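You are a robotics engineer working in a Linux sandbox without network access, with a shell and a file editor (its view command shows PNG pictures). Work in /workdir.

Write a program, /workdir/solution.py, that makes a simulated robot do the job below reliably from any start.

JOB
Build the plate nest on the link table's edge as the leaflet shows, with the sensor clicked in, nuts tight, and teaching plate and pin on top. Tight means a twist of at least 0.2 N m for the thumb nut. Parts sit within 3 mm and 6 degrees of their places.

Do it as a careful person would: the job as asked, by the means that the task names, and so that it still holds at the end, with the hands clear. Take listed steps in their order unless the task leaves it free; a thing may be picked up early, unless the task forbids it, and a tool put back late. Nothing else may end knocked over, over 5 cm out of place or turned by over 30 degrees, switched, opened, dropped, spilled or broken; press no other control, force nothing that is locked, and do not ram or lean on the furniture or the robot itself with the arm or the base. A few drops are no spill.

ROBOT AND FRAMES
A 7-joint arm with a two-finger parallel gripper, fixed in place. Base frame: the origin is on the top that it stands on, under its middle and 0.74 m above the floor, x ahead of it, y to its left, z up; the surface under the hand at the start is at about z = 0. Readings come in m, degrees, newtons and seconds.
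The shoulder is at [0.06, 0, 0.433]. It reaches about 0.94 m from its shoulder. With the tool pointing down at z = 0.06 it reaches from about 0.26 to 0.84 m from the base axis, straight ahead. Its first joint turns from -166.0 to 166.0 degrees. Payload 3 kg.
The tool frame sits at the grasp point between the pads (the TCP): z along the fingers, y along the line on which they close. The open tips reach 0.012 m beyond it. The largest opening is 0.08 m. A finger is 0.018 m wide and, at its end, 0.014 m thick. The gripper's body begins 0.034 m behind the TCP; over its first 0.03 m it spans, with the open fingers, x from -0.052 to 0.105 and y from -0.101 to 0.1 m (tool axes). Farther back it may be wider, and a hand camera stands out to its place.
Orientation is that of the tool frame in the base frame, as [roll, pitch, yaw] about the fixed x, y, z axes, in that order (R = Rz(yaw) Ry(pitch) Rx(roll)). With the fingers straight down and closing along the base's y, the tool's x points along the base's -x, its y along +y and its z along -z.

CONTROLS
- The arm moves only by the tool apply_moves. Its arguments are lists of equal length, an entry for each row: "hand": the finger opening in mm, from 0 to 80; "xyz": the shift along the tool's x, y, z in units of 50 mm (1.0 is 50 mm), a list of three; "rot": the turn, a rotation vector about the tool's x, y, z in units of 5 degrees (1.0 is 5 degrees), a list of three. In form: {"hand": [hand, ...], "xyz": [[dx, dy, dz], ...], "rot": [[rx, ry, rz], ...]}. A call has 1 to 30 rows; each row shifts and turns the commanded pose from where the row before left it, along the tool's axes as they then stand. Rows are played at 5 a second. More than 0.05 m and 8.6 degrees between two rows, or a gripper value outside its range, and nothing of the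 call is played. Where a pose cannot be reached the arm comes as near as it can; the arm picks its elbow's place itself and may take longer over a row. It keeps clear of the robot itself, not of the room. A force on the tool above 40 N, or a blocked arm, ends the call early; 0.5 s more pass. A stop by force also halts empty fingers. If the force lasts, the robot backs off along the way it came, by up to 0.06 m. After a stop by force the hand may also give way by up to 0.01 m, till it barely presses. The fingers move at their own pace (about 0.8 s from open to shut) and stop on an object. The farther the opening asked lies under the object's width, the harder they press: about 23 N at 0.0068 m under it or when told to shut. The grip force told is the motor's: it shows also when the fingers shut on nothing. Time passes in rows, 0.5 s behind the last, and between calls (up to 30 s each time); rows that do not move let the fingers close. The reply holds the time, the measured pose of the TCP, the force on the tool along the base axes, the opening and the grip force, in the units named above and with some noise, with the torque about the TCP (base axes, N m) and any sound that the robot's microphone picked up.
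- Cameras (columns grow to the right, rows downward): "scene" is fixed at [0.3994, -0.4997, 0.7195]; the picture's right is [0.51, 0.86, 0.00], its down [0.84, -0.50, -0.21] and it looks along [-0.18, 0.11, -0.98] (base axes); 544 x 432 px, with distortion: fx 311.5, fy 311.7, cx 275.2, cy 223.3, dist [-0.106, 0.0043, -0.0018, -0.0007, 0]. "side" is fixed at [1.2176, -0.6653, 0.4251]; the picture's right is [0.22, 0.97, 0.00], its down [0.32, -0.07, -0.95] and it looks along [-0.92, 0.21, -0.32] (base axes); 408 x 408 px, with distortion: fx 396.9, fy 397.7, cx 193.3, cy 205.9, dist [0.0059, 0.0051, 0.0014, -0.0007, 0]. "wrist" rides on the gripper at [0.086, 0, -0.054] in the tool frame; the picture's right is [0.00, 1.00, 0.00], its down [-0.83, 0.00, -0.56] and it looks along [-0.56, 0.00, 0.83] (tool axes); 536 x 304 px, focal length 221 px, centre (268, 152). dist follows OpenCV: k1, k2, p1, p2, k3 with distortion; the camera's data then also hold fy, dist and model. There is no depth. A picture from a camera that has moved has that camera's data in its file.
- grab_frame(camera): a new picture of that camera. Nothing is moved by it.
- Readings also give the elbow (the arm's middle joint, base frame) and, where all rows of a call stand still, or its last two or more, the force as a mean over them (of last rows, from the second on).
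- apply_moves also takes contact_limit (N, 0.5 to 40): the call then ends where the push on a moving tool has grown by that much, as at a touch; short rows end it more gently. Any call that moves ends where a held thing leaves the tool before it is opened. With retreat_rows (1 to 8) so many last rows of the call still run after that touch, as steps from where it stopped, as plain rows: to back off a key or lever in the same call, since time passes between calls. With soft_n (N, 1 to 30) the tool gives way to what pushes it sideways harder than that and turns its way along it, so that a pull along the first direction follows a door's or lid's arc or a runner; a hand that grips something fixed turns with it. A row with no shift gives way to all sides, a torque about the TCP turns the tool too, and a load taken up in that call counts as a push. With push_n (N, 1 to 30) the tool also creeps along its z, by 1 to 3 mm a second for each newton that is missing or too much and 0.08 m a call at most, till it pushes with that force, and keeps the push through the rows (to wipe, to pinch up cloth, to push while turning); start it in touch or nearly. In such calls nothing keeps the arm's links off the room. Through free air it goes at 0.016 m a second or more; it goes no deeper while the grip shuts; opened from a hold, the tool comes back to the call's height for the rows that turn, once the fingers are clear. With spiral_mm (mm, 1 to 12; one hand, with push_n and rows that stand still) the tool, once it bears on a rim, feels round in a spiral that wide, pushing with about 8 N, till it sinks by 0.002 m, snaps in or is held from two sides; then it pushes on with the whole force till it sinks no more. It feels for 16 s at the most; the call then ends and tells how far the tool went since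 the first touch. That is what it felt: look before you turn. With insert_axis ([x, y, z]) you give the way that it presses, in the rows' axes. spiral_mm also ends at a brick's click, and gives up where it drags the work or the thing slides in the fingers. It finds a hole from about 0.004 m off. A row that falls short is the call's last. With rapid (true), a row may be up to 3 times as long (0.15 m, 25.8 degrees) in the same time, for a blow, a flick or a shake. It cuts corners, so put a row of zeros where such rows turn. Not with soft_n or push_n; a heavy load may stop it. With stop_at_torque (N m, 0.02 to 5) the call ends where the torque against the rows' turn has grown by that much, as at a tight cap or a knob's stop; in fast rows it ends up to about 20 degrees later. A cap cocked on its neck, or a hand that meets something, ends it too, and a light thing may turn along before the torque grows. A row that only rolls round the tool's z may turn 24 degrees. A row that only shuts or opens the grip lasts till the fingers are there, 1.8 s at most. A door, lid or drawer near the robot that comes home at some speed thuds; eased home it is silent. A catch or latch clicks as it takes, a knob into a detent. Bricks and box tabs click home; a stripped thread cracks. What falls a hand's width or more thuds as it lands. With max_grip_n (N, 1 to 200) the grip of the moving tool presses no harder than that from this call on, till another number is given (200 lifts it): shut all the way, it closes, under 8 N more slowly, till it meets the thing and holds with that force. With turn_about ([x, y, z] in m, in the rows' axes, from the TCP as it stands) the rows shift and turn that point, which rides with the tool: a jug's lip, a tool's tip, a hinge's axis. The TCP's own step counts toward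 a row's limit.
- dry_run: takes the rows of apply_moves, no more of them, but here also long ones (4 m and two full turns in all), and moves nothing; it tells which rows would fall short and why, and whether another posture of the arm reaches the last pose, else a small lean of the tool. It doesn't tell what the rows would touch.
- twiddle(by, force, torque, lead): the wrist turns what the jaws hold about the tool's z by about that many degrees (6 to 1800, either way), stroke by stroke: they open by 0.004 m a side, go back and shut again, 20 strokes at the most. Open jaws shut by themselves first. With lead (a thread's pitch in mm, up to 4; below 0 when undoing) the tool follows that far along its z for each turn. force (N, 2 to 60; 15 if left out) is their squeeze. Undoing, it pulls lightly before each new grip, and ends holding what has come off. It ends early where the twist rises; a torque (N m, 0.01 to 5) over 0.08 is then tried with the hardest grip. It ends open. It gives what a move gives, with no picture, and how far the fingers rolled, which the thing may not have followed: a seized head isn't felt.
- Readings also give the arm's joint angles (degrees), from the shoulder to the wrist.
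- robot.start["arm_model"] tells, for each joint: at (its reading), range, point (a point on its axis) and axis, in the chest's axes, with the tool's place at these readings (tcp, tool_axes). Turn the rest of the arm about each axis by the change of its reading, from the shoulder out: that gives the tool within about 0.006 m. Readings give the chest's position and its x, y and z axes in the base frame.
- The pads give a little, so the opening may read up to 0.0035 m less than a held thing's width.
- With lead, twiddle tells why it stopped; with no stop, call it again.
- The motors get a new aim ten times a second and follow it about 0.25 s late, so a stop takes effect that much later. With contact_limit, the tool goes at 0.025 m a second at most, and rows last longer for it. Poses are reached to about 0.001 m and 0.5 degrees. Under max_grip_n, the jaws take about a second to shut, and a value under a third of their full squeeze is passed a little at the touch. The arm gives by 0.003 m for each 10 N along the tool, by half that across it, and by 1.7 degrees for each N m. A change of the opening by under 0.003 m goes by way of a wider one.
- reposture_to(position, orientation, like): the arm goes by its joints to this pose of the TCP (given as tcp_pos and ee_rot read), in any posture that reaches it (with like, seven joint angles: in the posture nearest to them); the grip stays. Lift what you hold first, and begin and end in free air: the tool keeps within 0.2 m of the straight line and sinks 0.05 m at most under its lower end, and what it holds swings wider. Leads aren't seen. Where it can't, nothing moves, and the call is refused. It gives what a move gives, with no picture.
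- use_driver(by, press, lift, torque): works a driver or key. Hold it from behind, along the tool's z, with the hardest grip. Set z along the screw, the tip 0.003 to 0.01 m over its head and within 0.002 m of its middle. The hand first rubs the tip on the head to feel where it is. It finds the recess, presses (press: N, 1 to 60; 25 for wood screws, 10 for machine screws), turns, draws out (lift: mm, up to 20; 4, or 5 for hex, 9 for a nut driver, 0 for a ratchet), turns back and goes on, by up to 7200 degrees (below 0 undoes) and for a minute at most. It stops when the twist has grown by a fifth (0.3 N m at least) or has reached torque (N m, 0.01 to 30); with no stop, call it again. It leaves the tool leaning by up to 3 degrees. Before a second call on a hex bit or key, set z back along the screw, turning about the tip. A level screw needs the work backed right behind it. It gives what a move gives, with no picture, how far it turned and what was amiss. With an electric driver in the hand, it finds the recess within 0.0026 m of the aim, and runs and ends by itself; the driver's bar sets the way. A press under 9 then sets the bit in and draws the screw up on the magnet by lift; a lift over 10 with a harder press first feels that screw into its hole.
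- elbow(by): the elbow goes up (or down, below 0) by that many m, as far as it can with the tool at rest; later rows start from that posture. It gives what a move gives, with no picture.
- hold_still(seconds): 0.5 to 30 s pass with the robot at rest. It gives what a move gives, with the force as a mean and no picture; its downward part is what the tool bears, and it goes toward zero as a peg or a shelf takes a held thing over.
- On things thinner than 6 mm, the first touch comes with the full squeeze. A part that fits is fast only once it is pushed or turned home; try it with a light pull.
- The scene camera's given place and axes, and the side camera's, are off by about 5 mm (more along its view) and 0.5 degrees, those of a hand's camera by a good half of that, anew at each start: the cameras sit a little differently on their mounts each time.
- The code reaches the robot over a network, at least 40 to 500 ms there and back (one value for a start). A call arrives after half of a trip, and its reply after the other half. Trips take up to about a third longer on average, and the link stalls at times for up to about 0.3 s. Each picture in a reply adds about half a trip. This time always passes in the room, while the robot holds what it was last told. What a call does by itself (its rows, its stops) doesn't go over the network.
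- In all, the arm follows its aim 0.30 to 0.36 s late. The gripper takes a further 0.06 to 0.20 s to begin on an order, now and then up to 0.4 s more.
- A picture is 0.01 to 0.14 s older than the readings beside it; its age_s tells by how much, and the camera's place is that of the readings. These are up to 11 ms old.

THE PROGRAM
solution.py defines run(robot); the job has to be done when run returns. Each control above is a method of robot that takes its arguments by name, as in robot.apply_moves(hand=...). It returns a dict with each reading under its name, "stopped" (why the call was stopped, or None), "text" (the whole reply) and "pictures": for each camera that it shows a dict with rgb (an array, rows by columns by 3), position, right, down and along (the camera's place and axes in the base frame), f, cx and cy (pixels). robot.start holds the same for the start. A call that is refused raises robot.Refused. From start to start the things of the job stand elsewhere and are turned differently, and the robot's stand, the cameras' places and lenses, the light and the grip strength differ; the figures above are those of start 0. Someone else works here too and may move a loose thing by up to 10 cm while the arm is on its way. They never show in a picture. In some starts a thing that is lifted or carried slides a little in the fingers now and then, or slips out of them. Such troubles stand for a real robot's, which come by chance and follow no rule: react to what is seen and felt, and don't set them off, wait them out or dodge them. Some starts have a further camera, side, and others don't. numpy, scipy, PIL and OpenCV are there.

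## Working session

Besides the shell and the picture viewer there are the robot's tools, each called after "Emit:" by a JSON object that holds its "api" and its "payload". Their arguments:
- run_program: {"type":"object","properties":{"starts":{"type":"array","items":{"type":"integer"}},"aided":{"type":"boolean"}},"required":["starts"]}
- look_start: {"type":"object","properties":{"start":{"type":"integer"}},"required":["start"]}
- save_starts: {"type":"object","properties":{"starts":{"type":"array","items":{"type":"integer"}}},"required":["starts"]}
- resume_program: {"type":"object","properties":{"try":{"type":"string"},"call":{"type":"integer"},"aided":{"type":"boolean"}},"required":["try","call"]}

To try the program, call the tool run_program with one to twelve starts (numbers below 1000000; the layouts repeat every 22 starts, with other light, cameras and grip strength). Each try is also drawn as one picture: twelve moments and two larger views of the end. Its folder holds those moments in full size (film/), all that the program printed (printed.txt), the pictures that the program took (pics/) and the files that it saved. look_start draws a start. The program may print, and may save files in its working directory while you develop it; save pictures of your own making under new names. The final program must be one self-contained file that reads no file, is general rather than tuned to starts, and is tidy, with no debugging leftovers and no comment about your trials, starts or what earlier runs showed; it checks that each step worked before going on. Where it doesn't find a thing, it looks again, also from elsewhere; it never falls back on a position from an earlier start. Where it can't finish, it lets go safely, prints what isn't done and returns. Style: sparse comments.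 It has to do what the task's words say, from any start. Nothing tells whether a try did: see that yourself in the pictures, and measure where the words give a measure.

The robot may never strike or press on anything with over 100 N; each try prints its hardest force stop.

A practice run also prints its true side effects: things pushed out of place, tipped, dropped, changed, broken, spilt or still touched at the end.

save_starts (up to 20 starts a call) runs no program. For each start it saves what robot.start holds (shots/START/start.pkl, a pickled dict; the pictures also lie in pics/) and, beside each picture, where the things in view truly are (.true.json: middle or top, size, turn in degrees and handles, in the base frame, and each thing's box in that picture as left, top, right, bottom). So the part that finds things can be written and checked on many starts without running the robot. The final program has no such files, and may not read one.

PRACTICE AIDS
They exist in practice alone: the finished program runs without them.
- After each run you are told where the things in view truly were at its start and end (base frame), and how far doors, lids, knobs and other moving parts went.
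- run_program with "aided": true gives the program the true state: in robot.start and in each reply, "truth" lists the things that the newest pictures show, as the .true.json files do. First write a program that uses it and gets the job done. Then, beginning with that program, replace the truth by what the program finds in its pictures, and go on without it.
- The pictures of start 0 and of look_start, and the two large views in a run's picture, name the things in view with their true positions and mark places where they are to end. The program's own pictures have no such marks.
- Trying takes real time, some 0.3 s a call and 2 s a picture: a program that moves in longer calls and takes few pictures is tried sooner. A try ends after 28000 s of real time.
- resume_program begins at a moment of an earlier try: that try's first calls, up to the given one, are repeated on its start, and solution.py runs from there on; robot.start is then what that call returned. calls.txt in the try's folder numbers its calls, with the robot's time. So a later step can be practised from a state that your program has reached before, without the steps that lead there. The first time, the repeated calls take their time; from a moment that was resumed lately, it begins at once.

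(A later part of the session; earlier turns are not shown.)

Emit:
{"api": "run_program", "payload": {"starts": [100,101,102,103,104,105,106,107,108,109,110,111]}}

```text
start 100: the program ran to its end; ended at 1807 s after 631 calls; force stops 0; side effects: none; picture: runs/024_start100/film.png
truly, at the start (base frame, m): height spacer middle [0.705, -0.063, 0.009], turned -151.0 degrees; nest deck middle [0.743, -0.276, 0.005], turned -70.0 degrees; corner guide middle [0.457, 0.041, 0.022], turned -72.0 degrees; corner guide middle [0.216, 0.145, 0.022], turned 99.0 degrees; corner guide middle [0.658, -0.007, 0.022], turned -143.0 degrees; corner guide middle [0.615, -0.041, 0.022], turned 161.0 degrees; teaching plate middle [0.315, 0.086, 0.015], turned 135.0 degrees; teaching pin middle [0.569, 0.107, 0.025], turned -120.0 degrees; plate sensor middle [0.422, 0.063, 0.018], turned -143.0 degrees; thumb nut middle [0.255, 0.188, 0.009], turned -89.0 degrees; thumb nut middle [0.631, 0.124, 0.009], turned 81.0 degrees; leaflet middle [0.359, -0.34, 0.133], turned 139.0 degrees
truly, at the end (base frame, m): height spacer middle [0.566, -0.071, 0.061], turned 135.0 degrees; nest deck middle [0.566, -0.07, 0.075], turned 135.0 degrees; corner guide middle [0.638, -0.085, 0.09], turned -45.0 degrees; corner guide middle [0.58, -0.142, 0.089], turned -135.0 degrees; corner guide middle [0.551, 0.002, 0.089], turned -45.0 degrees; corner guide middle [0.493, -0.055, 0.089], turned 135.0 degrees; teaching plate middle [0.679, 0.02, 0.015], turned 45.0 degrees; teaching pin middle [0.569, 0.107, 0.025], turned -120.0 degrees; plate sensor middle [0.566, -0.071, 0.063], turned 97.0 degrees; thumb nut middle [0.544, -0.049, 0.088], turned -165.0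 degrees; thumb nut middle [0.587, -0.092, 0.088], turned 81.0 degrees; parts holder middle [0.41, 0.198, 0.01], turned 135.0 degrees
Trying again: the first nut has left the fingers.
Trying again: the arm was stopped on its way.
Trying again: the arm was stopped on its way.
Trying again: the plate does not go in.
Trying again: the plate does not go in.
Trying again: the plate does not go in.
Trying again: the plate does not go in.
Trying again: the plate does not go in.
Trying again: the plate does not go in.
Trying again: the plate does not go in.
Trying again: the plate does not go in.
Trying again: the plate does not go in.
Trying again: the plate does not go in.
Trying again: the arm was stopped on its way.
Trying again: the plate does not go in.
Trying again: the plate does not go in.
Trying again: the plate does not go in.
Trying again: the plate has left the fingers.
Trying again: the plate does not go in.
Trying again: the plate does not go in.
Trying again: the plate does not go in.
Stopping: the plate could not be fitted.
Not done: plate, pin
cpu 310 real 3806 calls 631

start 101: the program ran to its end; ended at 4877 s after 719 calls; force stops 0; side effects: none; picture: runs/024_start101/film.png
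truly, at the start (base frame, m): height spacer middle [0.446, -0.501, 0.009], turned 44.0 degrees; nest deck middle [0.29, -0.559, 0.005], turned 65.0 degrees; corner guide middle [0.443, 0.085, 0.022], turned -7.0 degrees; corner guide middle [0.419, -0.186, 0.022], turned -121.0 degrees; corner guide middle [0.468, -0.057, 0.022], turned 112.0 degrees; corner guide middle [0.335, -0.191, 0.022], turned 79.0 degrees; teaching plate middle [0.222, -0.1, 0.015], turned -36.0 degrees; teaching pin middle [0.372, -0.315, 0.025], turned -110.0 degrees; plate sensor middle [0.383, 0.128, 0.018], turned 136.0 degrees; thumb nut middle [0.395, -0.271, 0.009], turned -12.0 degrees; thumb nut middle [0.452, -0.419, 0.009], turned -36.0 degrees; leaflet middle [0.095, -0.473, 0.133], turned 89.0 degrees
truly, at the end (base frame, m): height spacer middle [0.3, -0.35, 0.061], turned -90.0 degrees; nest deck middle [0.3, -0.349, 0.075], turned -90.0 degrees; corner guide middle [0.34, -0.288, 0.089], turned 0.0 degrees; corner guide middle [0.259, -0.411, 0.09], turned -180.0 degrees; corner guide middle [0.34, -0.411, 0.09], turned -90.0 degrees; corner guide middle [0.259, -0.288, 0.089], turned 90.0 degrees; teaching plate middle [0.299, -0.349, 0.116], turned 90.0 degrees; teaching pin middle [0.531, -0.611, 0.008], turned 127.0 degrees; plate sensor middle [0.3, -0.35, 0.063], turned 75.0 degrees; thumb nut middle [0.3, -0.38, 0.088], turned 12.0 degrees; thumb nut middle [0.3, -0.32, 0.088], turned -24.0 degrees; parts holder middle [0.38, -0.05, 0.01], turned 90.0 degrees; leaflet middle [0.095, -0.473, 0.133], turned 89.0 degrees
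Trying again: the red guide is not where it was.
Trying again: the arm was stopped on its way.
Trying again: the second black guide has left the fingers.
Trying again: the pin is not where it was.
Trying again: the second black guide is not where it was.
Trying again: the plate could not be got at.
Trying again: the pin is not where it was.
Trying again: the pin cannot be reached.
Trying again: the pin cannot be reached.
Trying again: the arm was stopped on its way.
Trying again: the pin cannot be reached.
Trying again: the pin cannot be reached.
Trying again: the pin cannot be reached.
Trying again: the pin cannot be reached.
Trying again: the pin cannot be reached.
Trying again: the pin cannot be reached.
Trying again: the pin cannot be reached.
Trying again: the pin cannot be reached.
Trying again: the pin cannot be reached.
Trying again: the pin cannot be reached.
Stopping: the pin could not be fitted.
Not done: pin
cpu 4277 real 8839 calls 719

start 102: the program ran to its end; ended at 1114 s after 446 calls; force stops 0; side effects: none; picture: runs/024_start102/film.png
truly, at the start (base frame, m): height spacer middle [0.741, 0.345, 0.009], turned 175.0 degrees; nest deck middle [0.851, 0.18, 0.005], turned -86.0 degrees; corner guide middle [0.465, 0.451, 0.022], turned -163.0 degrees; corner guide middle [0.267, 0.265, 0.022], turned 102.0 degrees; corner guide middle [0.394, 0.422, 0.022], turned -28.0 degrees; corner guide middle [0.415, 0.238, 0.011], turned -70.0 degrees; teaching plate middle [0.295, 0.167, 0.015], turned -178.0 degrees; teaching pin middle [0.406, 0.172, 0.025], turned -50.0 degrees; plate sensor middle [0.122, 0.443, 0.018], turned 141.0 degrees; thumb nut middle [0.172, 0.476, 0.009], turned 54.0 degrees; thumb nut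 middle [0.493, 0.343, 0.009], turned -164.0 degrees; leaflet middle [0.554, -0.008, 0.133], turned -178.0 degrees; parts holder middle [0.25, 0.38, 0.01], turned 180.0 degrees
truly, at the end (base frame, m): height spacer middle [0.55, 0.3, 0.061], turned -180.0 degrees; nest deck middle [0.55, 0.3, 0.075], turned 180.0 degrees; corner guide middle [0.489, 0.259, 0.089], turned 180.0 degrees; corner guide middle [0.612, 0.259, 0.089], turned -90.0 degrees; corner guide middle [0.489, 0.34, 0.089], turned 90.0 degrees; corner guide middle [0.612, 0.34, 0.089], turned 0.0 degrees; teaching plate middle [0.55, 0.299, 0.116], turned 180.0 degrees; teaching pin middle [0.55, 0.299, 0.136], turned -18.0 degrees; plate sensor middle [0.55, 0.3, 0.063], turned -9.0 degrees; thumb nut middle [0.52, 0.3, 0.088], turned 34.0 degrees; thumb nut middle [0.58, 0.3, 0.088], turned -158.0 degrees; leaflet middle [0.554, -0.008, 0.133], turned -178.0 degrees; parts holder middle [0.25, 0.38, 0.01], turned 180.0 degrees
Trying again: the first nut has left the fingers.
Trying again: the arm was stopped on its way.
Trying again: the third black guide is not where it was.
The plate nest is built.
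cpu 283 real 1872 calls 446

start 103: the program ran to its end; ended at 821 s after 342 calls; force stops 0; side effects: none; picture: runs/024_start103/film.png
truly, at the start (base frame, m): height spacer middle [0.723, -0.038, 0.009], turned 34.0 degrees; nest deck middle [0.748, -0.268, 0.005], turned -67.0 degrees; corner guide middle [0.587, -0.049, 0.022], turned -136.0 degrees; corner guide middle [0.483, 0.016, 0.022], turned 162.0 degrees; corner guide middle [0.643, -0.137, 0.022], turned 174.0 degrees; corner guide middle [0.283, 0.116, 0.022], turned 76.0 degrees; teaching plate middle [0.397, -0.049, 0.015], turned -126.0 degrees; teaching pin middle [0.41, -0.24, 0.025], turned 4.0 degrees; plate sensor middle [0.504, 0.212, 0.018], turned 162.0 degrees; thumb nut middle [0.357, -0.159, 0.009], turned 33.0 degrees; thumb nut middle [0.311, 0.279, 0.009], turned 22.0 degrees; parts holder middle [0.41, 0.127, 0.01], turned 135.0 degrees
truly, at the end (base frame, m): height spacer middle [0.566, -0.141, 0.061], turned -45.0 degrees; nest deck middle [0.566, -0.142, 0.075], turned 135.0 degrees; corner guide middle [0.551, -0.07, 0.089], turned 45.0 degrees; corner guide middle [0.581, -0.214, 0.089], turned -135.0 degrees; corner guide middle [0.494, -0.127, 0.089], turned 135.0 degrees; corner guide middle [0.638, -0.157, 0.09], turned -45.0 degrees; teaching plate middle [0.565, -0.142, 0.116], turned -45.0 degrees; teaching pin middle [0.565, -0.142, 0.136], turned 156.0 degrees; plate sensor middle [0.566, -0.141, 0.063], turned 147.0 degrees; thumb nut middle [0.587, -0.163, 0.088], turned 112.0 degrees; thumb nut middle [0.544, -0.12, 0.088], turned -29.0 degrees; leaflet middle [0.384, -0.422, 0.133], turned 136.0 degrees; parts holder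 middle [0.41, 0.127, 0.01], turned 135.0 degrees
Trying again: the second nut has left the fingers.
The plate nest is built.
cpu 125 real 1408 calls 342

start 104: the program ran to its end; ended at 721 s after 320 calls; force stops 0; side effects: none; picture: runs/024_start104/film.png
truly, at the start (base frame, m): height spacer middle [0.432, -0.505, 0.009], turned 73.0 degrees; nest deck middle [0.298, -0.711, 0.005], turned 0.0 degrees; corner guide middle [0.424, -0.38, 0.022], turned -178.0 degrees; corner guide middle [0.467, -0.183, 0.022], turned -139.0 degrees; corner guide middle [0.505, -0.125, 0.022], turned -138.0 degrees; corner guide middle [0.492, -0.286, 0.022], turned 139.0 degrees; teaching plate middle [0.254, -0.135, 0.015], turned 93.0 degrees; teaching pin middle [0.38, -0.294, 0.025], turned -116.0 degrees; plate sensor middle [0.244, -0.231, 0.018], turned -155.0 degrees; thumb nut middle [0.35, -0.488, 0.009], turned -10.0 degrees; thumb nut middle [0.49, -0.009, 0.009], turned -75.0 degrees; parts holder middle [0.38, -0.15, 0.01], turned 90.0 degrees
truly, at the end (base frame, m): height spacer middle [0.3, -0.45, 0.061], turned -91.0 degrees; nest deck middle [0.3, -0.45, 0.075], turned -90.0 degrees; corner guide middle [0.26, -0.388, 0.089], turned 90.0 degrees; corner guide middle [0.26, -0.512, 0.089], turned -180.0 degrees; corner guide middle [0.341, -0.511, 0.089], turned -90.0 degrees; corner guide middle [0.341, -0.388, 0.089], turned 0.0 degrees; teaching plate middle [0.3, -0.45, 0.116], turned 90.0 degrees; teaching pin middle [0.299, -0.45, 0.136], turned -149.0 degrees; plate sensor middle [0.3, -0.45, 0.063], turned 175.0 degrees; thumb nut middle [0.3, -0.48, 0.088], turned 17.0 degrees; thumb nut middle [0.3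, -0.42, 0.088], turned -91.0 degrees; leaflet middle [0.061, -0.444, 0.133], turned 86.0 degrees; parts holder middle [0.38, -0.15, 0.01], turned 90.0 degrees
Trying again: the first nut has left the fingers.
The plate nest is built.
cpu 146 real 1326 calls 320

start 105: the program ran to its end; ended at 1009 s after 451 calls; force stops 0; side effects: none; picture: runs/024_start105/film.png
truly, at the start (base frame, m): height spacer middle [0.54, -0.309, 0.009], turned 163.0 degrees; nest deck middle [0.64, -0.448, 0.005], turned -94.0 degrees; corner guide middle [0.339, -0.24, 0.022], turned -175.0 degrees; corner guide middle [0.355, -0.005, 0.022], turned 5.0 degrees; corner guide middle [0.296, 0.289, 0.022], turned -165.0 degrees; corner guide middle [0.207, 0.253, 0.022], turned 100.0 degrees; teaching plate middle [0.203, -0.052, 0.015], turned -151.0 degrees; teaching pin middle [0.27, 0.245, 0.025], turned -24.0 degrees; plate sensor middle [0.414, 0.112, 0.018], turned -106.0 degrees; thumb nut middle [0.265, -0.213, 0.009], turned 52.0 degrees; thumb nut middle [0.666, -0.16, 0.009], turned -84.0 degrees; leaflet middle [0.233, -0.41, 0.133], turned 143.0 degrees
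truly, at the end (base frame, m): height spacer middle [0.424, -0.141, 0.061], turned 135.0 degrees; nest deck middle [0.424, -0.141, 0.075], turned 135.0 degrees; corner guide middle [0.352, -0.126, 0.089], turned 135.0 degrees; corner guide middle [0.439, -0.213, 0.089], turned -135.0 degrees; corner guide middle [0.496, -0.156, 0.089], turned -45.0 degrees; corner guide middle [0.409, -0.069, 0.089], turned 45.0 degrees; teaching plate middle [0.423, -0.141, 0.116], turned -45.0 degrees; teaching pin middle [0.423, -0.141, 0.136], turned -73.0 degrees; plate sensor middle [0.424, -0.141, 0.063], turned -136.0 degrees; thumb nut middle [0.445, -0.163, 0.088], turned 29.0 degrees; thumb nut middle [0.403, -0.12, 0.088], turned -46.0 degrees; leaflet middle [0.233, -0.41, 0.133], turned 143.0 degrees; parts holder middle [0.269, 0.127, 0.01], turned 135.0 degrees
The plate nest is built.
cpu 208 real 1842 calls 451

start 106: the program ran to its end; ended at 849 s after 319 calls; force stops 0; side effects: none; picture: runs/024_start106/film.png
truly, at the start (base frame, m): height spacer middle [0.758, -0.245, 0.009], turned -175.0 degrees; nest deck middle [0.725, -0.483, 0.005], turned 80.0 degrees; corner guide middle [0.645, -0.113, 0.022], turned -122.0 degrees; corner guide middle [0.466, 0.185, 0.022], turned -141.0 degrees; corner guide middle [0.635, -0.026, 0.022], turned -21.0 degrees; corner guide middle [0.308, 0.222, 0.022], turned 48.0 degrees; teaching plate middle [0.265, -0.12, 0.015], turned 55.0 degrees; teaching pin middle [0.517, 0.035, 0.025], turned 119.0 degrees; plate sensor middle [0.322, 0.035, 0.018], turned 141.0 degrees; thumb nut middle [0.379, -0.133, 0.009], turned 30.0 degrees; thumb nut middle [0.549, -0.07, 0.009],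 turned 46.0 degrees; parts holder middle [0.375, 0.092, 0.01], turned 135.0 degrees; leaflet middle [0.335, -0.459, 0.133], turned 137.0 degrees
truly, at the end (base frame, m): height spacer middle [0.53, -0.177, 0.061], turned 135.0 degrees; nest deck middle [0.53, -0.177, 0.075], turned -45.0 degrees; corner guide middle [0.515, -0.105, 0.089], turned 45.0 degrees; corner guide middle [0.545, -0.249, 0.089], turned -135.0 degrees; corner guide middle [0.458, -0.162, 0.089], turned 135.0 degrees; corner guide middle [0.602, -0.192, 0.089], turned -45.0 degrees; teaching plate middle [0.529, -0.177, 0.116], turned 135.0 degrees; teaching pin middle [0.528, -0.177, 0.136], turned 150.0 degrees; plate sensor middle [0.53, -0.177, 0.063], turned 81.0 degrees; thumb nut middle [0.509, -0.156, 0.088], turned 57.0 degrees; thumb nut middle [0.552, -0.198, 0.088], turned 3.0 degrees; leaflet middle [0.335, -0.459, 0.133], turned 137.0 degrees; parts holder middle [0.375, 0.092, 0.01], turned 135.0 degrees
The plate nest is built.
cpu 152 real 1414 calls 319

start 107: the program ran to its end; ended at 4308 s after 625 calls; force stops 1, the hardest at 55 N; side effects: none; picture: runs/024_start107/film.png
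truly, at the start (base frame, m): height spacer middle [0.502, -0.606, 0.009], turned 55.0 degrees; nest deck middle [0.253, -0.627, 0.005], turned 27.0 degrees; corner guide middle [0.339, -0.212, 0.022], turned 170.0 degrees; corner guide middle [0.226, -0.21, 0.022], turned -107.0 degrees; corner guide middle [0.421, -0.591, 0.022], turned 156.0 degrees; corner guide middle [0.46, -0.339, 0.022], turned -75.0 degrees; teaching plate middle [0.266, -0.105, 0.015], turned 88.0 degrees; teaching pin middle [0.475, -0.27, 0.025], turned 19.0 degrees; plate sensor middle [0.328, -0.263, 0.018], turned 93.0 degrees; thumb nut middle [0.465, -0.494, 0.009], turned -45.0 degrees; thumb nut middle [0.53, -0.186, 0.009], turned 178.0 degrees; leaflet middle [0.013, -0.457, 0.133], turned 94.0 degrees
truly, at the end (base frame, m): height spacer middle [0.35, -0.4, 0.061], turned -90.0 degrees; nest deck middle [0.35, -0.4, 0.075], turned -90.0 degrees; corner guide middle [0.39, -0.461, 0.089], turned -90.0 degrees; corner guide middle [0.309, -0.461, 0.089], turned -180.0 degrees; corner guide middle [0.39, -0.338, 0.089], turned 0.0 degrees; corner guide middle [0.309, -0.338, 0.089], turned 90.0 degrees; teaching plate middle [0.35, -0.4, 0.116], turned 90.0 degrees; teaching pin middle [0.404, -0.314, 0.008], turned 150.0 degrees; plate sensor middle [0.35, -0.4, 0.063], turned 124.0 degrees; thumb nut middle [0.35, -0.37, 0.088], turned -89.0 degrees; thumb nut middle [0.35, -0.43, 0.088], turned 136.0 degrees; parts holder middle [0.43, -0.1, 0.01], turned 90.0 degrees; leaflet middle [0.013, -0.457, 0.133], turned 94.0 degrees
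Trying again: the plate could not be got at.
Trying again: the pin has left the fingers.
Trying again: the pin cannot be reached.
Trying again: the pin cannot be reached.
Trying again: the pin cannot be reached.
Trying again: the pin cannot be reached.
Trying again: the pin cannot be reached.
Trying again: the pin cannot be reached.
Trying again: the pin is not where it was.
Trying again: the pin cannot be reached.
Trying again: the pin cannot be reached.
Trying again: the pin cannot be reached.
Trying again: the arm was stopped on its way.
Trying again: the pin cannot be reached.
Stopping: the pin could not be fitted.
Not done: pin
cpu 3713 real 7935 calls 625

start 108: the program ran to its end; ended at 804 s after 365 calls; force stops 0; side effects: none; picture: runs/024_start108/film.png
truly, at the start (base frame, m): height spacer middle [0.306, 0.08, 0.009], turned 66.0 degrees; nest deck middle [0.173, 0.24, 0.005], turned -38.0 degrees; corner guide middle [0.766, 0.392, 0.022], turned 99.0 degrees; corner guide middle [0.688, 0.329, 0.022], turned 166.0 degrees; corner guide middle [0.357, 0.459, 0.022], turned -13.0 degrees; corner guide middle [0.632, 0.296, 0.022], turned -91.0 degrees; teaching plate middle [0.511, 0.584, 0.015], turned -137.0 degrees; teaching pin middle [0.43, 0.127, 0.025], turned 165.0 degrees; plate sensor middle [0.493, 0.323, 0.018], turned -96.0 degrees; thumb nut middle [0.574, 0.283, 0.009], turned -7.0 degrees; thumb nut middle [0.396, 0.197, 0.009], turned 152.0 degrees; parts holder middle [0.658, 0.474, 0.01], turned 45.0 degrees
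truly, at the end (base frame, m): height spacer middle [0.389, 0.318, 0.061], turned 45.0 degrees; nest deck middle [0.389, 0.318, 0.075], turned 45.0 degrees; corner guide middle [0.374, 0.246, 0.089], turned -136.0 degrees; corner guide middle [0.317, 0.303, 0.089], turned 134.0 degrees; corner guide middle [0.405, 0.39, 0.089], turned 45.0 degrees; corner guide middle [0.461, 0.332, 0.089], turned -45.0 degrees; teaching plate middle [0.389, 0.317, 0.116], turned -135.0 degrees; teaching pin middle [0.39, 0.317, 0.136], turned 151.0 degrees; plate sensor middle [0.389, 0.318, 0.063], turned -155.0 degrees; thumb nut middle [0.41, 0.339, 0.088], turned 37.0 degrees; thumb nut middle [0.368, 0.297, 0.088], turned -82.0 degrees; leaflet middle [0.171, 0.564, 0.133], turned 42.0 degrees; parts holder middle [0.658, 0.474, 0.01], turned 45.0 degrees
Trying again: the third black guide lies another way round.
The plate nest is built.
cpu 124 real 1390 calls 365

start 109: the program ran to its end; ended at 666 s after 316 calls; force stops 0; side effects: none; picture: runs/024_start109/film.png
truly, at the start (base frame, m): height spacer middle [0.658, 0.442, 0.009], turned -67.0 degrees; nest deck middle [0.811, 0.239, 0.005], turned -163.0 degrees; corner guide middle [0.56, 0.351, 0.022], turned 163.0 degrees; corner guide middle [0.24, 0.289, 0.022], turned 100.0 degrees; corner guide middle [0.534, 0.443, 0.022], turned -154.0 degrees; corner guide middle [0.311, 0.509, 0.022], turned -40.0 degrees; teaching plate middle [0.43, 0.458, 0.015], turned -72.0 degrees; teaching pin middle [0.088, 0.394, 0.025], turned -169.0 degrees; plate sensor middle [0.215, 0.485, 0.018], turned -113.0 degrees; thumb nut middle [0.304, 0.289, 0.009], turned -71.0 degrees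; thumb nut middle [0.054, 0.343, 0.009], turned 23.0 degrees; parts holder middle [0.25, 0.38, 0.01], turned 180.0 degrees
truly, at the end (base frame, m): height spacer middle [0.55, 0.3, 0.061], turned 180.0 degrees; nest deck middle [0.55, 0.3, 0.075], turned 180.0 degrees; corner guide middle [0.488, 0.259, 0.089], turned 180.0 degrees; corner guide middle [0.611, 0.259, 0.089], turned -90.0 degrees; corner guide middle [0.489, 0.34, 0.089], turned 90.0 degrees; corner guide middle [0.612, 0.34, 0.09], turned 0.0 degrees; teaching plate middle [0.549, 0.299, 0.116], turned 180.0 degrees; teaching pin middle [0.549, 0.299, 0.136], turned 86.0 degrees; plate sensor middle [0.55, 0.3, 0.063], turned 97.0 degrees; thumb nut middle [0.58, 0.3, 0.088], turned -63.0 degrees; thumb nut middle [0.52, 0.3, 0.088], turned -155.0 degrees; leaflet middle [0.575, -0.021, 0.133], turned 179.0 degrees; parts holder middle [0.25, 0.38, 0.01], turned 180.0 degrees
The plate nest is built.
cpu 83 real 1122 calls 316

start 110: the program ran to its end; ended at 3152 s after 518 calls; force stops 1, the hardest at 40 N; side effects: none; picture: runs/024_start110/film.png
truly, at the start (base frame, m): height spacer middle [0.059, -0.31, 0.009], turned -179.0 degrees; nest deck middle [0.035, -0.192, 0.005], turned -176.0 degrees; corner guide middle [0.68, -0.52, 0.022], turned -105.0 degrees; corner guide middle [0.622, -0.535, 0.022], turned -26.0 degrees; corner guide middle [0.426, -0.524, 0.022], turned -104.0 degrees; corner guide middle [0.471, -0.556, 0.022], turned -5.0 degrees; teaching plate middle [0.542, -0.298, 0.015], turned -16.0 degrees; teaching pin middle [0.398, -0.444, 0.025], turned -105.0 degrees; plate sensor middle [0.727, -0.307, 0.018], turned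 177.0 degrees; thumb nut middle [0.203, -0.487, 0.009], turned 57.0 degrees; thumb nut middle [0.366, -0.393, 0.009], turned -44.0 degrees; leaflet middle [0.368, -0.11, 0.133], turned -2.0 degrees; parts holder middle [0.6, -0.43, 0.01], turned 0.0 degrees
truly, at the end (base frame, m): height spacer middle [0.3, -0.35, 0.061], turned 180.0 degrees; nest deck middle [0.3, -0.35, 0.075], turned 0.0 degrees; corner guide middle [0.76, -0.495, 0.011], turned -149.0 degrees; corner guide middle [0.238, -0.31, 0.089], turned 90.0 degrees; corner guide middle [0.361, -0.31, 0.089], turned 1.0 degrees; corner guide middle [0.471, -0.556, 0.022], turned -5.0 degrees; teaching plate middle [0.542, -0.298, 0.015], turned -16.0 degrees; teaching pin middle [0.398, -0.444, 0.025], turned -105.0 degrees; plate sensor middle [0.3, -0.35, 0.063], turned -153.0 degrees; thumb nut middle [0.33, -0.35, 0.088], turned -20.0 degrees; thumb nut middle [0.27, -0.35, 0.088], turned 79.0 degrees; leaflet middle [0.368, -0.11, 0.133], turned -2.0 degrees; parts holder middle [0.6, -0.43, 0.01], turned 0.0 degrees
Trying again: the first nut has left the fingers.
Trying again: the second nut was missed.
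Trying again: the second black guide has left the fingers.
Trying again: the second black guide cannot be reached.
Trying again: the second black guide cannot be reached.
Trying again: the second black guide cannot be reached.
Trying again: the second black guide is not where it was.
Trying again: the second black guide is not where it was.
Trying again: the second black guide is not where it was.
Stopping: the second black guide is nowhere to be seen.
Not done: second black guide, third black guide, plate, pin
cpu 3720 real 7143 calls 518

start 111: the program ran to its end; ended at 918 s after 405 calls; force stops 0; side effects: none; picture: runs/024_start111/film.png
truly, at the start (base frame, m): height spacer middle [0.282, 0.271, 0.009], turned -174.0 degrees; nest deck middle [-0.033, 0.312, 0.005], turned 68.0 degrees; corner guide middle [0.397, 0.655, 0.022], turned 12.0 degrees; corner guide middle [0.39, 0.328, 0.022], turned -81.0 degrees; corner guide middle [0.584, 0.481, 0.022], turned 112.0 degrees; corner guide middle [0.313, 0.368, 0.022], turned -81.0 degrees; teaching plate middle [0.301, 0.602, 0.015], turned 131.0 degrees; teaching pin middle [0.376, 0.372, 0.025], turned -12.0 degrees; plate sensor middle [0.607, 0.647, 0.018], turned -118.0 degrees; thumb nut middle [0.438, 0.356, 0.009], turned 9.0 degrees; thumb nut middle [0.662, 0.521, 0.009], turned -5.0 degrees; parts holder middle [0.516, 0.544, 0.01], turned 45.0 degrees
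truly, at the end (base frame, m): height spacer middle [0.248, 0.389, 0.061], turned -135.0 degrees; nest deck middle [0.248, 0.389, 0.075], turned -135.0 degrees; corner guide middle [0.232, 0.317, 0.089], turned -135.0 degrees; corner guide middle [0.175, 0.374, 0.089], turned 135.0 degrees; corner guide middle [0.32, 0.404, 0.089], turned -45.0 degrees; corner guide middle [0.263, 0.461, 0.089], turned 45.0 degrees; teaching plate middle [0.247, 0.39, 0.116], turned 45.0 degrees; teaching pin middle [0.247, 0.39, 0.136], turned -116.0 degrees; plate sensor middle [0.248, 0.389, 0.063], turned 56.0 degrees; thumb nut middle [0.226, 0.368, 0.088], turned 66.0 degrees; thumb nut middle [0.269, 0.41, 0.088], turned -29.0 degrees; leaflet middle [-0.001, 0.626, 0.133], turned 43.0 degrees; parts holder middle [0.516, 0.544, 0.01], turned 45.0 degrees
Trying again: the arm was stopped on its way.
Trying again: the first nut has left the fingers.
The plate nest is built.
cpu 133 real 1543 calls 405
```

```bash
cd /workdir; for s in 100; do grep -v "turn \|STOP apply" runs/024_start$s/notes.txt | awk 'NR>20' | grep -n "guide\|plate" | cut -c1-200 | sed -n 1,90p; done
```

```text
1:[20] OUT first black guide 2.7 (False, (10, -4, 0), 0.0) None
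2:[23] hover first black guide e0.62 c0.97 px318 at [615.1 -40.5   0. ] up1.00 1 [ 0.1 -0.1  0. ]
3:[25] at first black guide e0.61 c0.98 px678 at [615.1 -40.5  -0. ] up1.00 [-0.  0. -0.] arm [-0.2  0.1  0.7]
68:[251] PLAN red guide 3.8 ((30, 0, 0), 0.0)
69:[254] hover red guide e0.56 c0.97 px305 at [215.6 145.1  -0. ] up1.00 1 [ 1.8  0.4 -0. ]
70:[256] at red guide e0.55 c0.80 px821 at [215.6 145.2  -0.3] up1.00 [-0.   0.1 -0.3] arm [-1.   1.4 -0.4]
75:[268] seat red guide e0.62 c0.97 px330 at [ 580.6 -141.9   68. ] up1.00 [-0.4  0.7  0.3] 0.5 proud e0.61 [-0.5  0.7  2.1]
76:[268] PLAN first black guide 0.7 ((0, 0, 0), 0.0)
77:[272] hover first black guide e0.56 c0.97 px378 at [699.8  60.9  -0. ] up1.00 1 [ 0.5  0.1 -0. ]
78:[274] at first black guide e0.56 c0.99 px974 at [ 7.001e+02  6.090e+01 -2.000e-01] up1.00 [ 0.3 -0.  -0.2] arm [1.2 2.7 0.2]
83:[285] seat first black guide e0.55 c0.97 px364 at [493.3 -55.5  68.4] up1.00 [-0.5  0.8  0.6] 0.5 proud e0.55 [-0.5  0.7  0.7]
84:[285] PLAN second black guide 2.1 ((10, 0, 0), 0.0)
85:[288] hover second black guide e0.56 c0.97 px315 at [657.9  -6.9  -0. ] up1.00 1 [-0.3 -0.1 -0. ]
86:[290] at second black guide e0.52 c0.99 px804 at [ 6.578e+02 -6.800e+00 -1.000e-01] up1.00 [-0.1  0.2 -0.1] arm [0.2 3.  0.2]
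90:[297] seat second black guide e0.13 c0.01 px241 at [550.3   1.1  67.8] up1.00 [-0.1  0.1  0. ] 0.4 proud e0.13 [-0.   0.5  2.7]
92:[297] second black guide e0.44 c0.82 px150 at [612.8 -39.7  10.9] up0.00
93:[299] second black guide e0.38 c0.89 px340 at [611.8 -39.9  10.9] up0.00
94:[299] PLAN second black guide inf None
95:[299] OUT second black guide 11.3 (True, (45, 0, 0), 0.0) None
96:[303] hover second black guide e0.41 c0.73 px617 at [611.1 -40.1  10.9] up0.00 3 [-0.7 -0.2  0. ]
97:[305] at second black guide e0.41 c0.82 px1039 at [611.5 -40.1  10.7] up-0.00 [ 0.4  0.  -0.2] arm [ 0.1  2.  -2.1]
101:[319] PLAN second black guide 9.6 ((30, -11, 0), 0.0)
102:[319] OUT second black guide inf None None
103:[323] hover second black guide e0.56 c0.81 px404 at [695.2  74.8  10.9] up-0.00 2 [ 0.2 -0.2 -0. ]
104:[325] at second black guide e0.46 c0.90 px824 at [695.2  75.   10.3] up-0.00 [-0.   0.2 -0.6] arm [ 0.4 -0.4 -1.5]
109:[337] seat second black guide e0.60 c0.88 px187 at [550.1   0.9  68.1] up1.00 [-0.2 -0.1  0.3] 0.6 proud e0.31 [-0.3 -0.2  4.1]
110:[337] PLAN third black guide 0.9 ((0, 0, 0), 0.0)
111:[342] hover third black guide e0.48 c0.97 px376 at [457.7  41.2   0. ] up1.00 1 [ 0.2 -0.5 -0. ]
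112:[344] at third black guide e0.47 c0.99 px990 at [ 4.577e+02  4.110e+01 -1.000e-01] up1.00 [-0.  -0.1 -0.1] arm [-0.3  0.6 -1.4]
117:[355] seat third black guide e0.57 c0.96 px337 at [637.6 -85.6  67.5] up1.00 [ 0.  -0.3 -0.3] 0.8 proud e0.31 [ 0.  -0.1  3.1]
118:[355] PLAN plate 0.3 ((0, 0, 0), 0.0)
119:[359] hover plate e0.64 c0.97 px1022 at [315.7  86.2  -0. ] up1.00 1 [ 0.5  0.4 -0. ]
120:[361] at plate e0.70 c0.99 px2353 at [ 3.156e+02  8.630e+01 -2.000e-01] up1.00 [-0.1  0.1 -0.2] arm [2.1 0.7 0.1]
126:[369] TROUBLE the plate does not go in
132:[376] TROUBLE the plate does not go in
136:[385] PLAN plate 0.4 ((0, 0, 0), 0.0)
137:[389] hover plate e0.63 c0.97 px943 at [679.9  21.4  -0. ] up1.00 1 [-0.1  1.5 -0. ]
138:[391] at plate e0.59 c0.99 px2213 at [ 6.80e+02  2.15e+01 -3.00e-01] up1.00 [ 0.1  0.1 -0.3] arm [ 0.2  0.3 -1.5]
144:[399] TROUBLE the plate does not go in
150:[407] TROUBLE the plate does not go in
154:[417] PLAN plate 0.4 ((0, 0, 0), 0.0)
155:[420] hover plate e0.63 c0.97 px1125 at [681.   20.1  -0. ] up1.00 1 [ 1.   0.2 -0. ]
156:[420] PLAN plate 0.4 ((0, 0, 0), 0.0)
157:[422] hover plate e0.60 c0.97 px1001 at [680.9  20.   -0. ] up1.00 1 [-0.2 -0.1 -0. ]
158:[424] at plate e0.66 c0.99 px2308 at [ 6.808e+02  1.990e+01 -3.000e-01] up1.00 [-0.  -0.  -0.3] arm [ 1.6 -0.2 -0.1]
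164:[432] TROUBLE the plate does not go in
168:[441] PLAN plate 0.4 ((0, 0, 0), 0.0)
169:[444] hover plate e0.61 c0.97 px951 at [680.2  19.6  -0. ] up1.00 1 [ 0.2 -0.3 -0. ]
170:[446] at plate e0.61 c0.99 px2485 at [ 6.805e+02  1.960e+01 -3.000e-01] up1.00 [ 0.2  0.1 -0.3] arm [0.7 0.2 1. ]
176:[454] TROUBLE the plate does not go in
182:[462] TROUBLE the plate does not go in
186:[472] PLAN plate 0.4 ((0, 0, 0), 0.0)
187:[476] hover plate e0.61 c0.97 px946 at [679.8  20.1  -0. ] up1.00 1 [-0.2  0.2 -0. ]
188:[478] at plate e0.60 c0.99 px2639 at [ 6.80e+02  2.01e+01 -3.00e-01] up1.00 [ 0.2 -0.  -0.3] arm [-1.4 -1.5 -2. ]
196:[488] TROUBLE the plate does not go in
202:[495] TROUBLE the plate does not go in
206:[504] PLAN plate 0.4 ((0, 0, 0), 0.0)
207:[507] hover plate e0.58 c0.97 px1003 at [679.2  20.2  -0. ] up1.00 1 [-0.8  0.3 -0. ]
208:[507] PLAN plate 0.4 ((0, 0, 0), 0.0)
209:[509] hover plate e0.60 c0.97 px996 at [679.2  20.2  -0. ] up1.00 1 [-0.  0. -0.]
210:[511] at plate e0.65 c0.99 px2348 at [ 6.791e+02  2.030e+01 -2.000e-01] up1.00 [-0.1  0.1 -0.2] arm [-1.2  1.   1. ]
216:[519] TROUBLE the plate does not go in
219:[526] plate e0.60 c0.96 px669 at [683.9  21.6  -0. ] up1.00
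220:[528] plate e0.60 c0.98 px1232 at [684.1  21.6  -0. ] up1.00
221:[528] PLAN plate 0.4 ((0, 0, 0), 0.0)
222:[531] hover plate e0.67 c0.97 px1125 at [684.   21.8  -0. ] up1.00 1 [-0.   0.2 -0. ]
223:[533] at plate e0.62 c0.99 px2650 at [ 6.841e+02  2.180e+01 -3.000e-01] up1.00 [ 0.1 -0.  -0.2] arm [-0.8 -1.4 -1.4]
229:[541] TROUBLE the plate does not go in
233:[550] PLAN plate 0.4 ((0, 0, 0), 0.0)
234:[553] hover plate e0.59 c0.97 px1132 at [679.9  20.1  -0. ] up1.00 1 [-0.1  0.2 -0. ]
235:[555] at plate e0.54 c0.99 px2675 at [ 6.80e+02  2.02e+01 -5.00e-01] up1.00 [ 0.2  0.1 -0.5] arm [-1.  -4.7  0.3]
241:[563] TROUBLE the plate does not go in
247:[571] TROUBLE the plate does not go in
251:[581] PLAN plate 0.5 ((0, 0, 0), 0.0)
252:[585] hover plate e0.57 c0.97 px967 at [679.4  19.5  -0. ] up1.00 1 [-0.6 -0.4 -0. ]
253:[587] at plate e0.68 c0.99 px2298 at [ 6.791e+02  1.920e+01 -2.000e-01] up1.00 [-0.2 -0.3 -0.2] arm [-0.7 -0.8 -0.1]
255:[589] TROUBLE the plate has left the fingers
256:[592] plate e0.56 c0.95 px641 at [678.4  18.3  -0. ] up1.00
257:[594] plate e0.65 c0.98 px1309 at [678.3  18.1   0. ] up1.00
258:[594] PLAN plate 0.5 ((0, 0, 0), 0.0)
259:[597] hover plate e0.58 c0.97 px952 at [679.1  18.2  -0. ] up1.00 1 [ 0.8  0.2 -0. ]
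260:[599] at plate e0.68 c0.99 px2292 at [ 6.793e+02  1.830e+01 -1.000e-01] up1.00 [ 0.2  0.1 -0.1] arm [-0.6  2.3  1.4]
266:[607] TROUBLE the plate does not go in
272:[614] TROUBLE the plate does not go in
278:[621] TROUBLE the plate does not go in
```

```bash
cd /workdir; grep -v "turn " runs/024_start100/notes.txt | awk -F'[][]' '$2>=285 && $2<=337' | cut -c1-230; echo; grep -v "turn " runs/024_start110/notes.txt | awk -F'[][]' '$2>=290' | cut -c1-170 | grep -v "guide None" | head -70
```

```text
[285] seat first black guide e0.55 c0.97 px364 at [493.3 -55.5  68.4] up1.00 [-0.5  0.8  0.6] 0.5 proud e0.55 [-0.5  0.7  0.7]
[285] PLAN second black guide 2.1 ((10, 0, 0), 0.0)
[288] hover second black guide e0.56 c0.97 px315 at [657.9  -6.9  -0. ] up1.00 1 [-0.3 -0.1 -0. ]
[290] at second black guide e0.52 c0.99 px804 at [ 6.578e+02 -6.800e+00 -1.000e-01] up1.00 [-0.1  0.2 -0.1] arm [0.2 3.  0.2]
[291] gap 21.8 31.1
[294] STOP reposture_to the held thing left the tool; the commanded pose is now the measured one
[294] TROUBLE the arm was stopped on its way
[297] seat second black guide e0.13 c0.01 px241 at [550.3   1.1  67.8] up1.00 [-0.1  0.1  0. ] 0.4 proud e0.13 [-0.   0.5  2.7]
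[297] in seat? e0.32 c0.07 px173 at [550.1   1.7 111.9] up-1.00
[297] second black guide e0.44 c0.82 px150 at [612.8 -39.7  10.9] up0.00
[299] second black guide e0.38 c0.89 px340 at [611.8 -39.9  10.9] up0.00
[299] PLAN second black guide inf None
[299] OUT second black guide 11.3 (True, (45, 0, 0), 0.0) None
[303] hover second black guide e0.41 c0.73 px617 at [611.1 -40.1  10.9] up0.00 3 [-0.7 -0.2  0. ]
[305] at second black guide e0.41 c0.82 px1039 at [611.5 -40.1  10.7] up-0.00 [ 0.4  0.  -0.2] arm [ 0.1  2.  -2.1]
[306] gap 42.5 31.5
[311] grip  e0.58 [-0.2, -0.4, -0.0, 0.1, 0.9, -0.2] e0.31 [-1.0, 0.2, 1.2, -0.0, -0.8, 0.1] e0.58 [-0.6, -0.3, 0.3, -0.1, 1.3, -0.4]
[313] STOP apply_moves stopped in row 8: the force on the tool changed by as much as was asked; the commanded pose now lies on the row's line, as far along as the 
[313] down [ 0.2  0.6 -0.2]
[319] PLAN second black guide 9.6 ((30, -11, 0), 0.0)
[319] OUT second black guide inf None None
[323] hover second black guide e0.56 c0.81 px404 at [695.2  74.8  10.9] up-0.00 2 [ 0.2 -0.2 -0. ]
[325] at second black guide e0.46 c0.90 px824 at [695.2  75.   10.3] up-0.00 [-0.   0.2 -0.6] arm [ 0.4 -0.4 -1.5]
[326] gap 21.8 31.0
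[332] grip  e0.49 [0.0, 0.0, 0.7, 0.1, -0.6, -0.1] e0.35 [1.6, 0.0, -0.1, 0.2, -0.3, 0.1] e0.49 [-0.8, 0.1, 1.2, 0.0, -1.9, -0.5]
[332] base deck e0.62 c0.20 px1180 at [565.3 -70.9  69.4] up1.00 [-0.4 -0.1 -0.4]
[334] press [ 0.4 -0.4  0.6] []
[337] seat second black guide e0.60 c0.88 px187 at [550.1   0.9  68.1] up1.00 [-0.2 -0.1  0.3] 0.6 proud e0.31 [-0.3 -0.2  4.1]
[337] PLAN third black guide 0.9 ((0, 0, 0), 0.0)

[291] STOP apply_moves stopped in row 4: it sank and bears again, or is held from two sides; the commanded pose is now the measured one
[291] press [-0.4 -0.2  0.8] []
[294] seat first black guide e0.52 c0.97 px389 at [ 361.  -309.6   67.9] up1.00 [-0.5  0.   0.1] 0.8 proud e0.21 [-0.4  0.7  1.7]
[294] PLAN second black guide 2.8 ((-20, 0, 0), 0.0)
[297] hover second black guide e0.70 c0.97 px382 at [ 680.5 -520.4   -0. ] up1.00 1 [ 0.   0.1 -0. ]
[299] at second black guide e0.73 c0.98 px968 at [ 6.806e+02 -5.204e+02 -1.000e-01] up1.00 [ 0.1  0.  -0.1] arm [ 0.2 -0.3  0.2]
[300] gap 21.6 28.0
[301] TROUBLE the second black guide has left the fingers
[304] second black guide e0.53 c0.94 px194 at [ 700.1 -527.    10.9] up0.00
[306] second black guide e0.49 c0.98 px433 at [ 699.7 -527.2   10.9] up0.00
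[306] PLAN second black guide inf None
[306] OUT second black guide 9.2 (False, (-34, 11, 0), 0.0) None
[309] hover second black guide e0.54 c0.91 px695 at [ 699.4 -527.9   10.9] up0.00 3 [-0.3 -0.7 -0. ]
[309] PLAN second black guide inf None
[309] OUT second black guide inf None None
[309] PLAN second black guide inf None
[309] OUT second black guide inf None None
[312] hover second black guide e0.55 c0.93 px832 at [ 699.4 -527.7   10.9] up0.00 3 [-0.   0.2 -0. ]
[315] pushed [37.1 49.2  0.6] [38. 50.  0.]
[319] second black guide e0.38 c0.95 px273 at [ 748.8 -476.5   10.9] up-0.00
[321] second black guide e0.40 c0.97 px507 at [ 748.9 -476.4   10.9] up-0.00
[321] PLAN second black guide inf None
[321] OUT second black guide inf None None
[321] TROUBLE the second black guide cannot be reached
[321] second black guide e0.40 c0.97 px507 at [ 748.9 -476.4   10.9] up-0.00
[323] second black guide e0.41 c0.98 px743 at [ 749.  -476.4   10.9] up-0.00
[323] PLAN second black guide inf None
[323] OUT second black guide inf None None
[323] TROUBLE the second black guide cannot be reached
[323] second black guide e0.41 c0.98 px743 at [ 749.  -476.4   10.9] up-0.00
[325] second black guide e0.42 c0.98 px979 at [ 749.  -476.4   10.9] up-0.00
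[325] PLAN second black guide inf None
[325] OUT second black guide inf None None
[325] TROUBLE the second black guide cannot be reached
[327] second black guide e0.31 c0.94 px219 at [ 389.2 -334.7   55.7] up-0.00
[329] second black guide e0.22 c0.93 px99 at [ 293.2 -300.6   55.7] up0.00
[331] second black guide e0.47 c0.93 px160 at [ 180.5 -354.2   55.7] up-0.00
[333] second black guide e0.20 c0.94 px268 at [ 221.3 -268.5   55.7] up0.00
[344] second black guide e0.15 c0.77 px264 at [ 349.2 -382.    18.4] up0.08
[352] second black guide e0.26 c0.96 px319 at [ 956.5 -446.4   10.9] up-0.00
[354] second black guide e0.17 c0.97 px370 at [ 956.5 -413.5   42.6] up-1.00
[365] second black guide e0.18 c0.94 px1234 at [ 239.5 -256.6   55.7] up0.00
[367] second black guide e0.21 c0.97 px1127 at [ 239.5 -256.4   55.7] up-0.00
[369] second black guide e0.21 c0.97 px1127 at [ 239.5 -256.4   55.7] up-0.00
[369] PLAN second black guide inf None
[369] OUT second black guide 5.6 (True, (0, 0, 0), 0.0) None
[373] hover second black guide e0.09 c0.78 px344 at [ 234.6 -263.3   55.7] up-0.00 1 [-4.9 -6.9 -0. ]
[373] TROUBLE the second black guide is not where it was
[373] second black guide e0.41 c0.90 px312 at [ 224.3 -337.4   54.4] up0.31
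[376] second black guide e0.33 c0.94 px324 at [ 204.1 -352.4   78.5] up0.16
[376] PLAN second black guide 6.3 ((38, -4, 0), 0.0)
[379] hover second black guide e0.10 c0.66 px218 at [ 208.4 -348.7   78.5] up0.16 1 [ 4.3  3.6 -0. ]
[379] TROUBLE the second black guide is not where it was
[379] second black guide e0.44 c0.92 px331 at [ 222.7 -347.4   82.7] up0.11
[382] second black guide e0.23 c0.96 px551 at [ 219.6 -354.9   64.8] up0.20
[386] second black guide e0.38 c0.91 px331 at [ 380.8 -256.7   65.4] up-0.02
[388] second black guide e0.17 c0.92 px581 at [ 415.9 -256.3   55.7] up-0.00
[390] second black guide e0.20 c0.71 px232 at [ 744.6 -486.5   42.6] up-1.00
[398] second black guide e0.51 c0.40 px56 at [ 224.5 -250.    10.9] up0.00
[403] second black guide e0.14 c0.82 px208 at [ 168.8 -113.7   10.9] up0.00
[405] second black guide e0.24 c0.90 px264 at [ 300.4 -249.8   10.9] up0.00
[420] second black guide e0.16 c0.84 px161 at [ 406.  -374.    10.9] up0.00
[422] second black guide e0.19 c0.91 px379 at [ 405.8 -374.3   10.9] up0.00
[424] second black guide e0.18 c0.93 px566 at [ 351.3 -373.2   10.9] up-0.00
[426] second black guide e0.16 c0.92 px648 at [ 351.1 -373.2   10.9] up-0.00
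[434] second black guide e0.21 c0.99 px1445 at [ 413.6 -338.7   55.7] up-0.00
[440] second black guide e0.20 c0.99 px1386 at [ 382.6 -365.4   55.7] up-0.00
[442] second black guide e0.19 c0.96 px1433 at [ 381.7 -285.3   55.7] up-0.00
[444] second black guide e0.20 c0.99 px1386 at [ 382.6 -365.4   55.7] up-0.00
[449] second black guide e0.17 c0.96 px1447 at [ 414.2 -340.6   55.7] up-0.00
```

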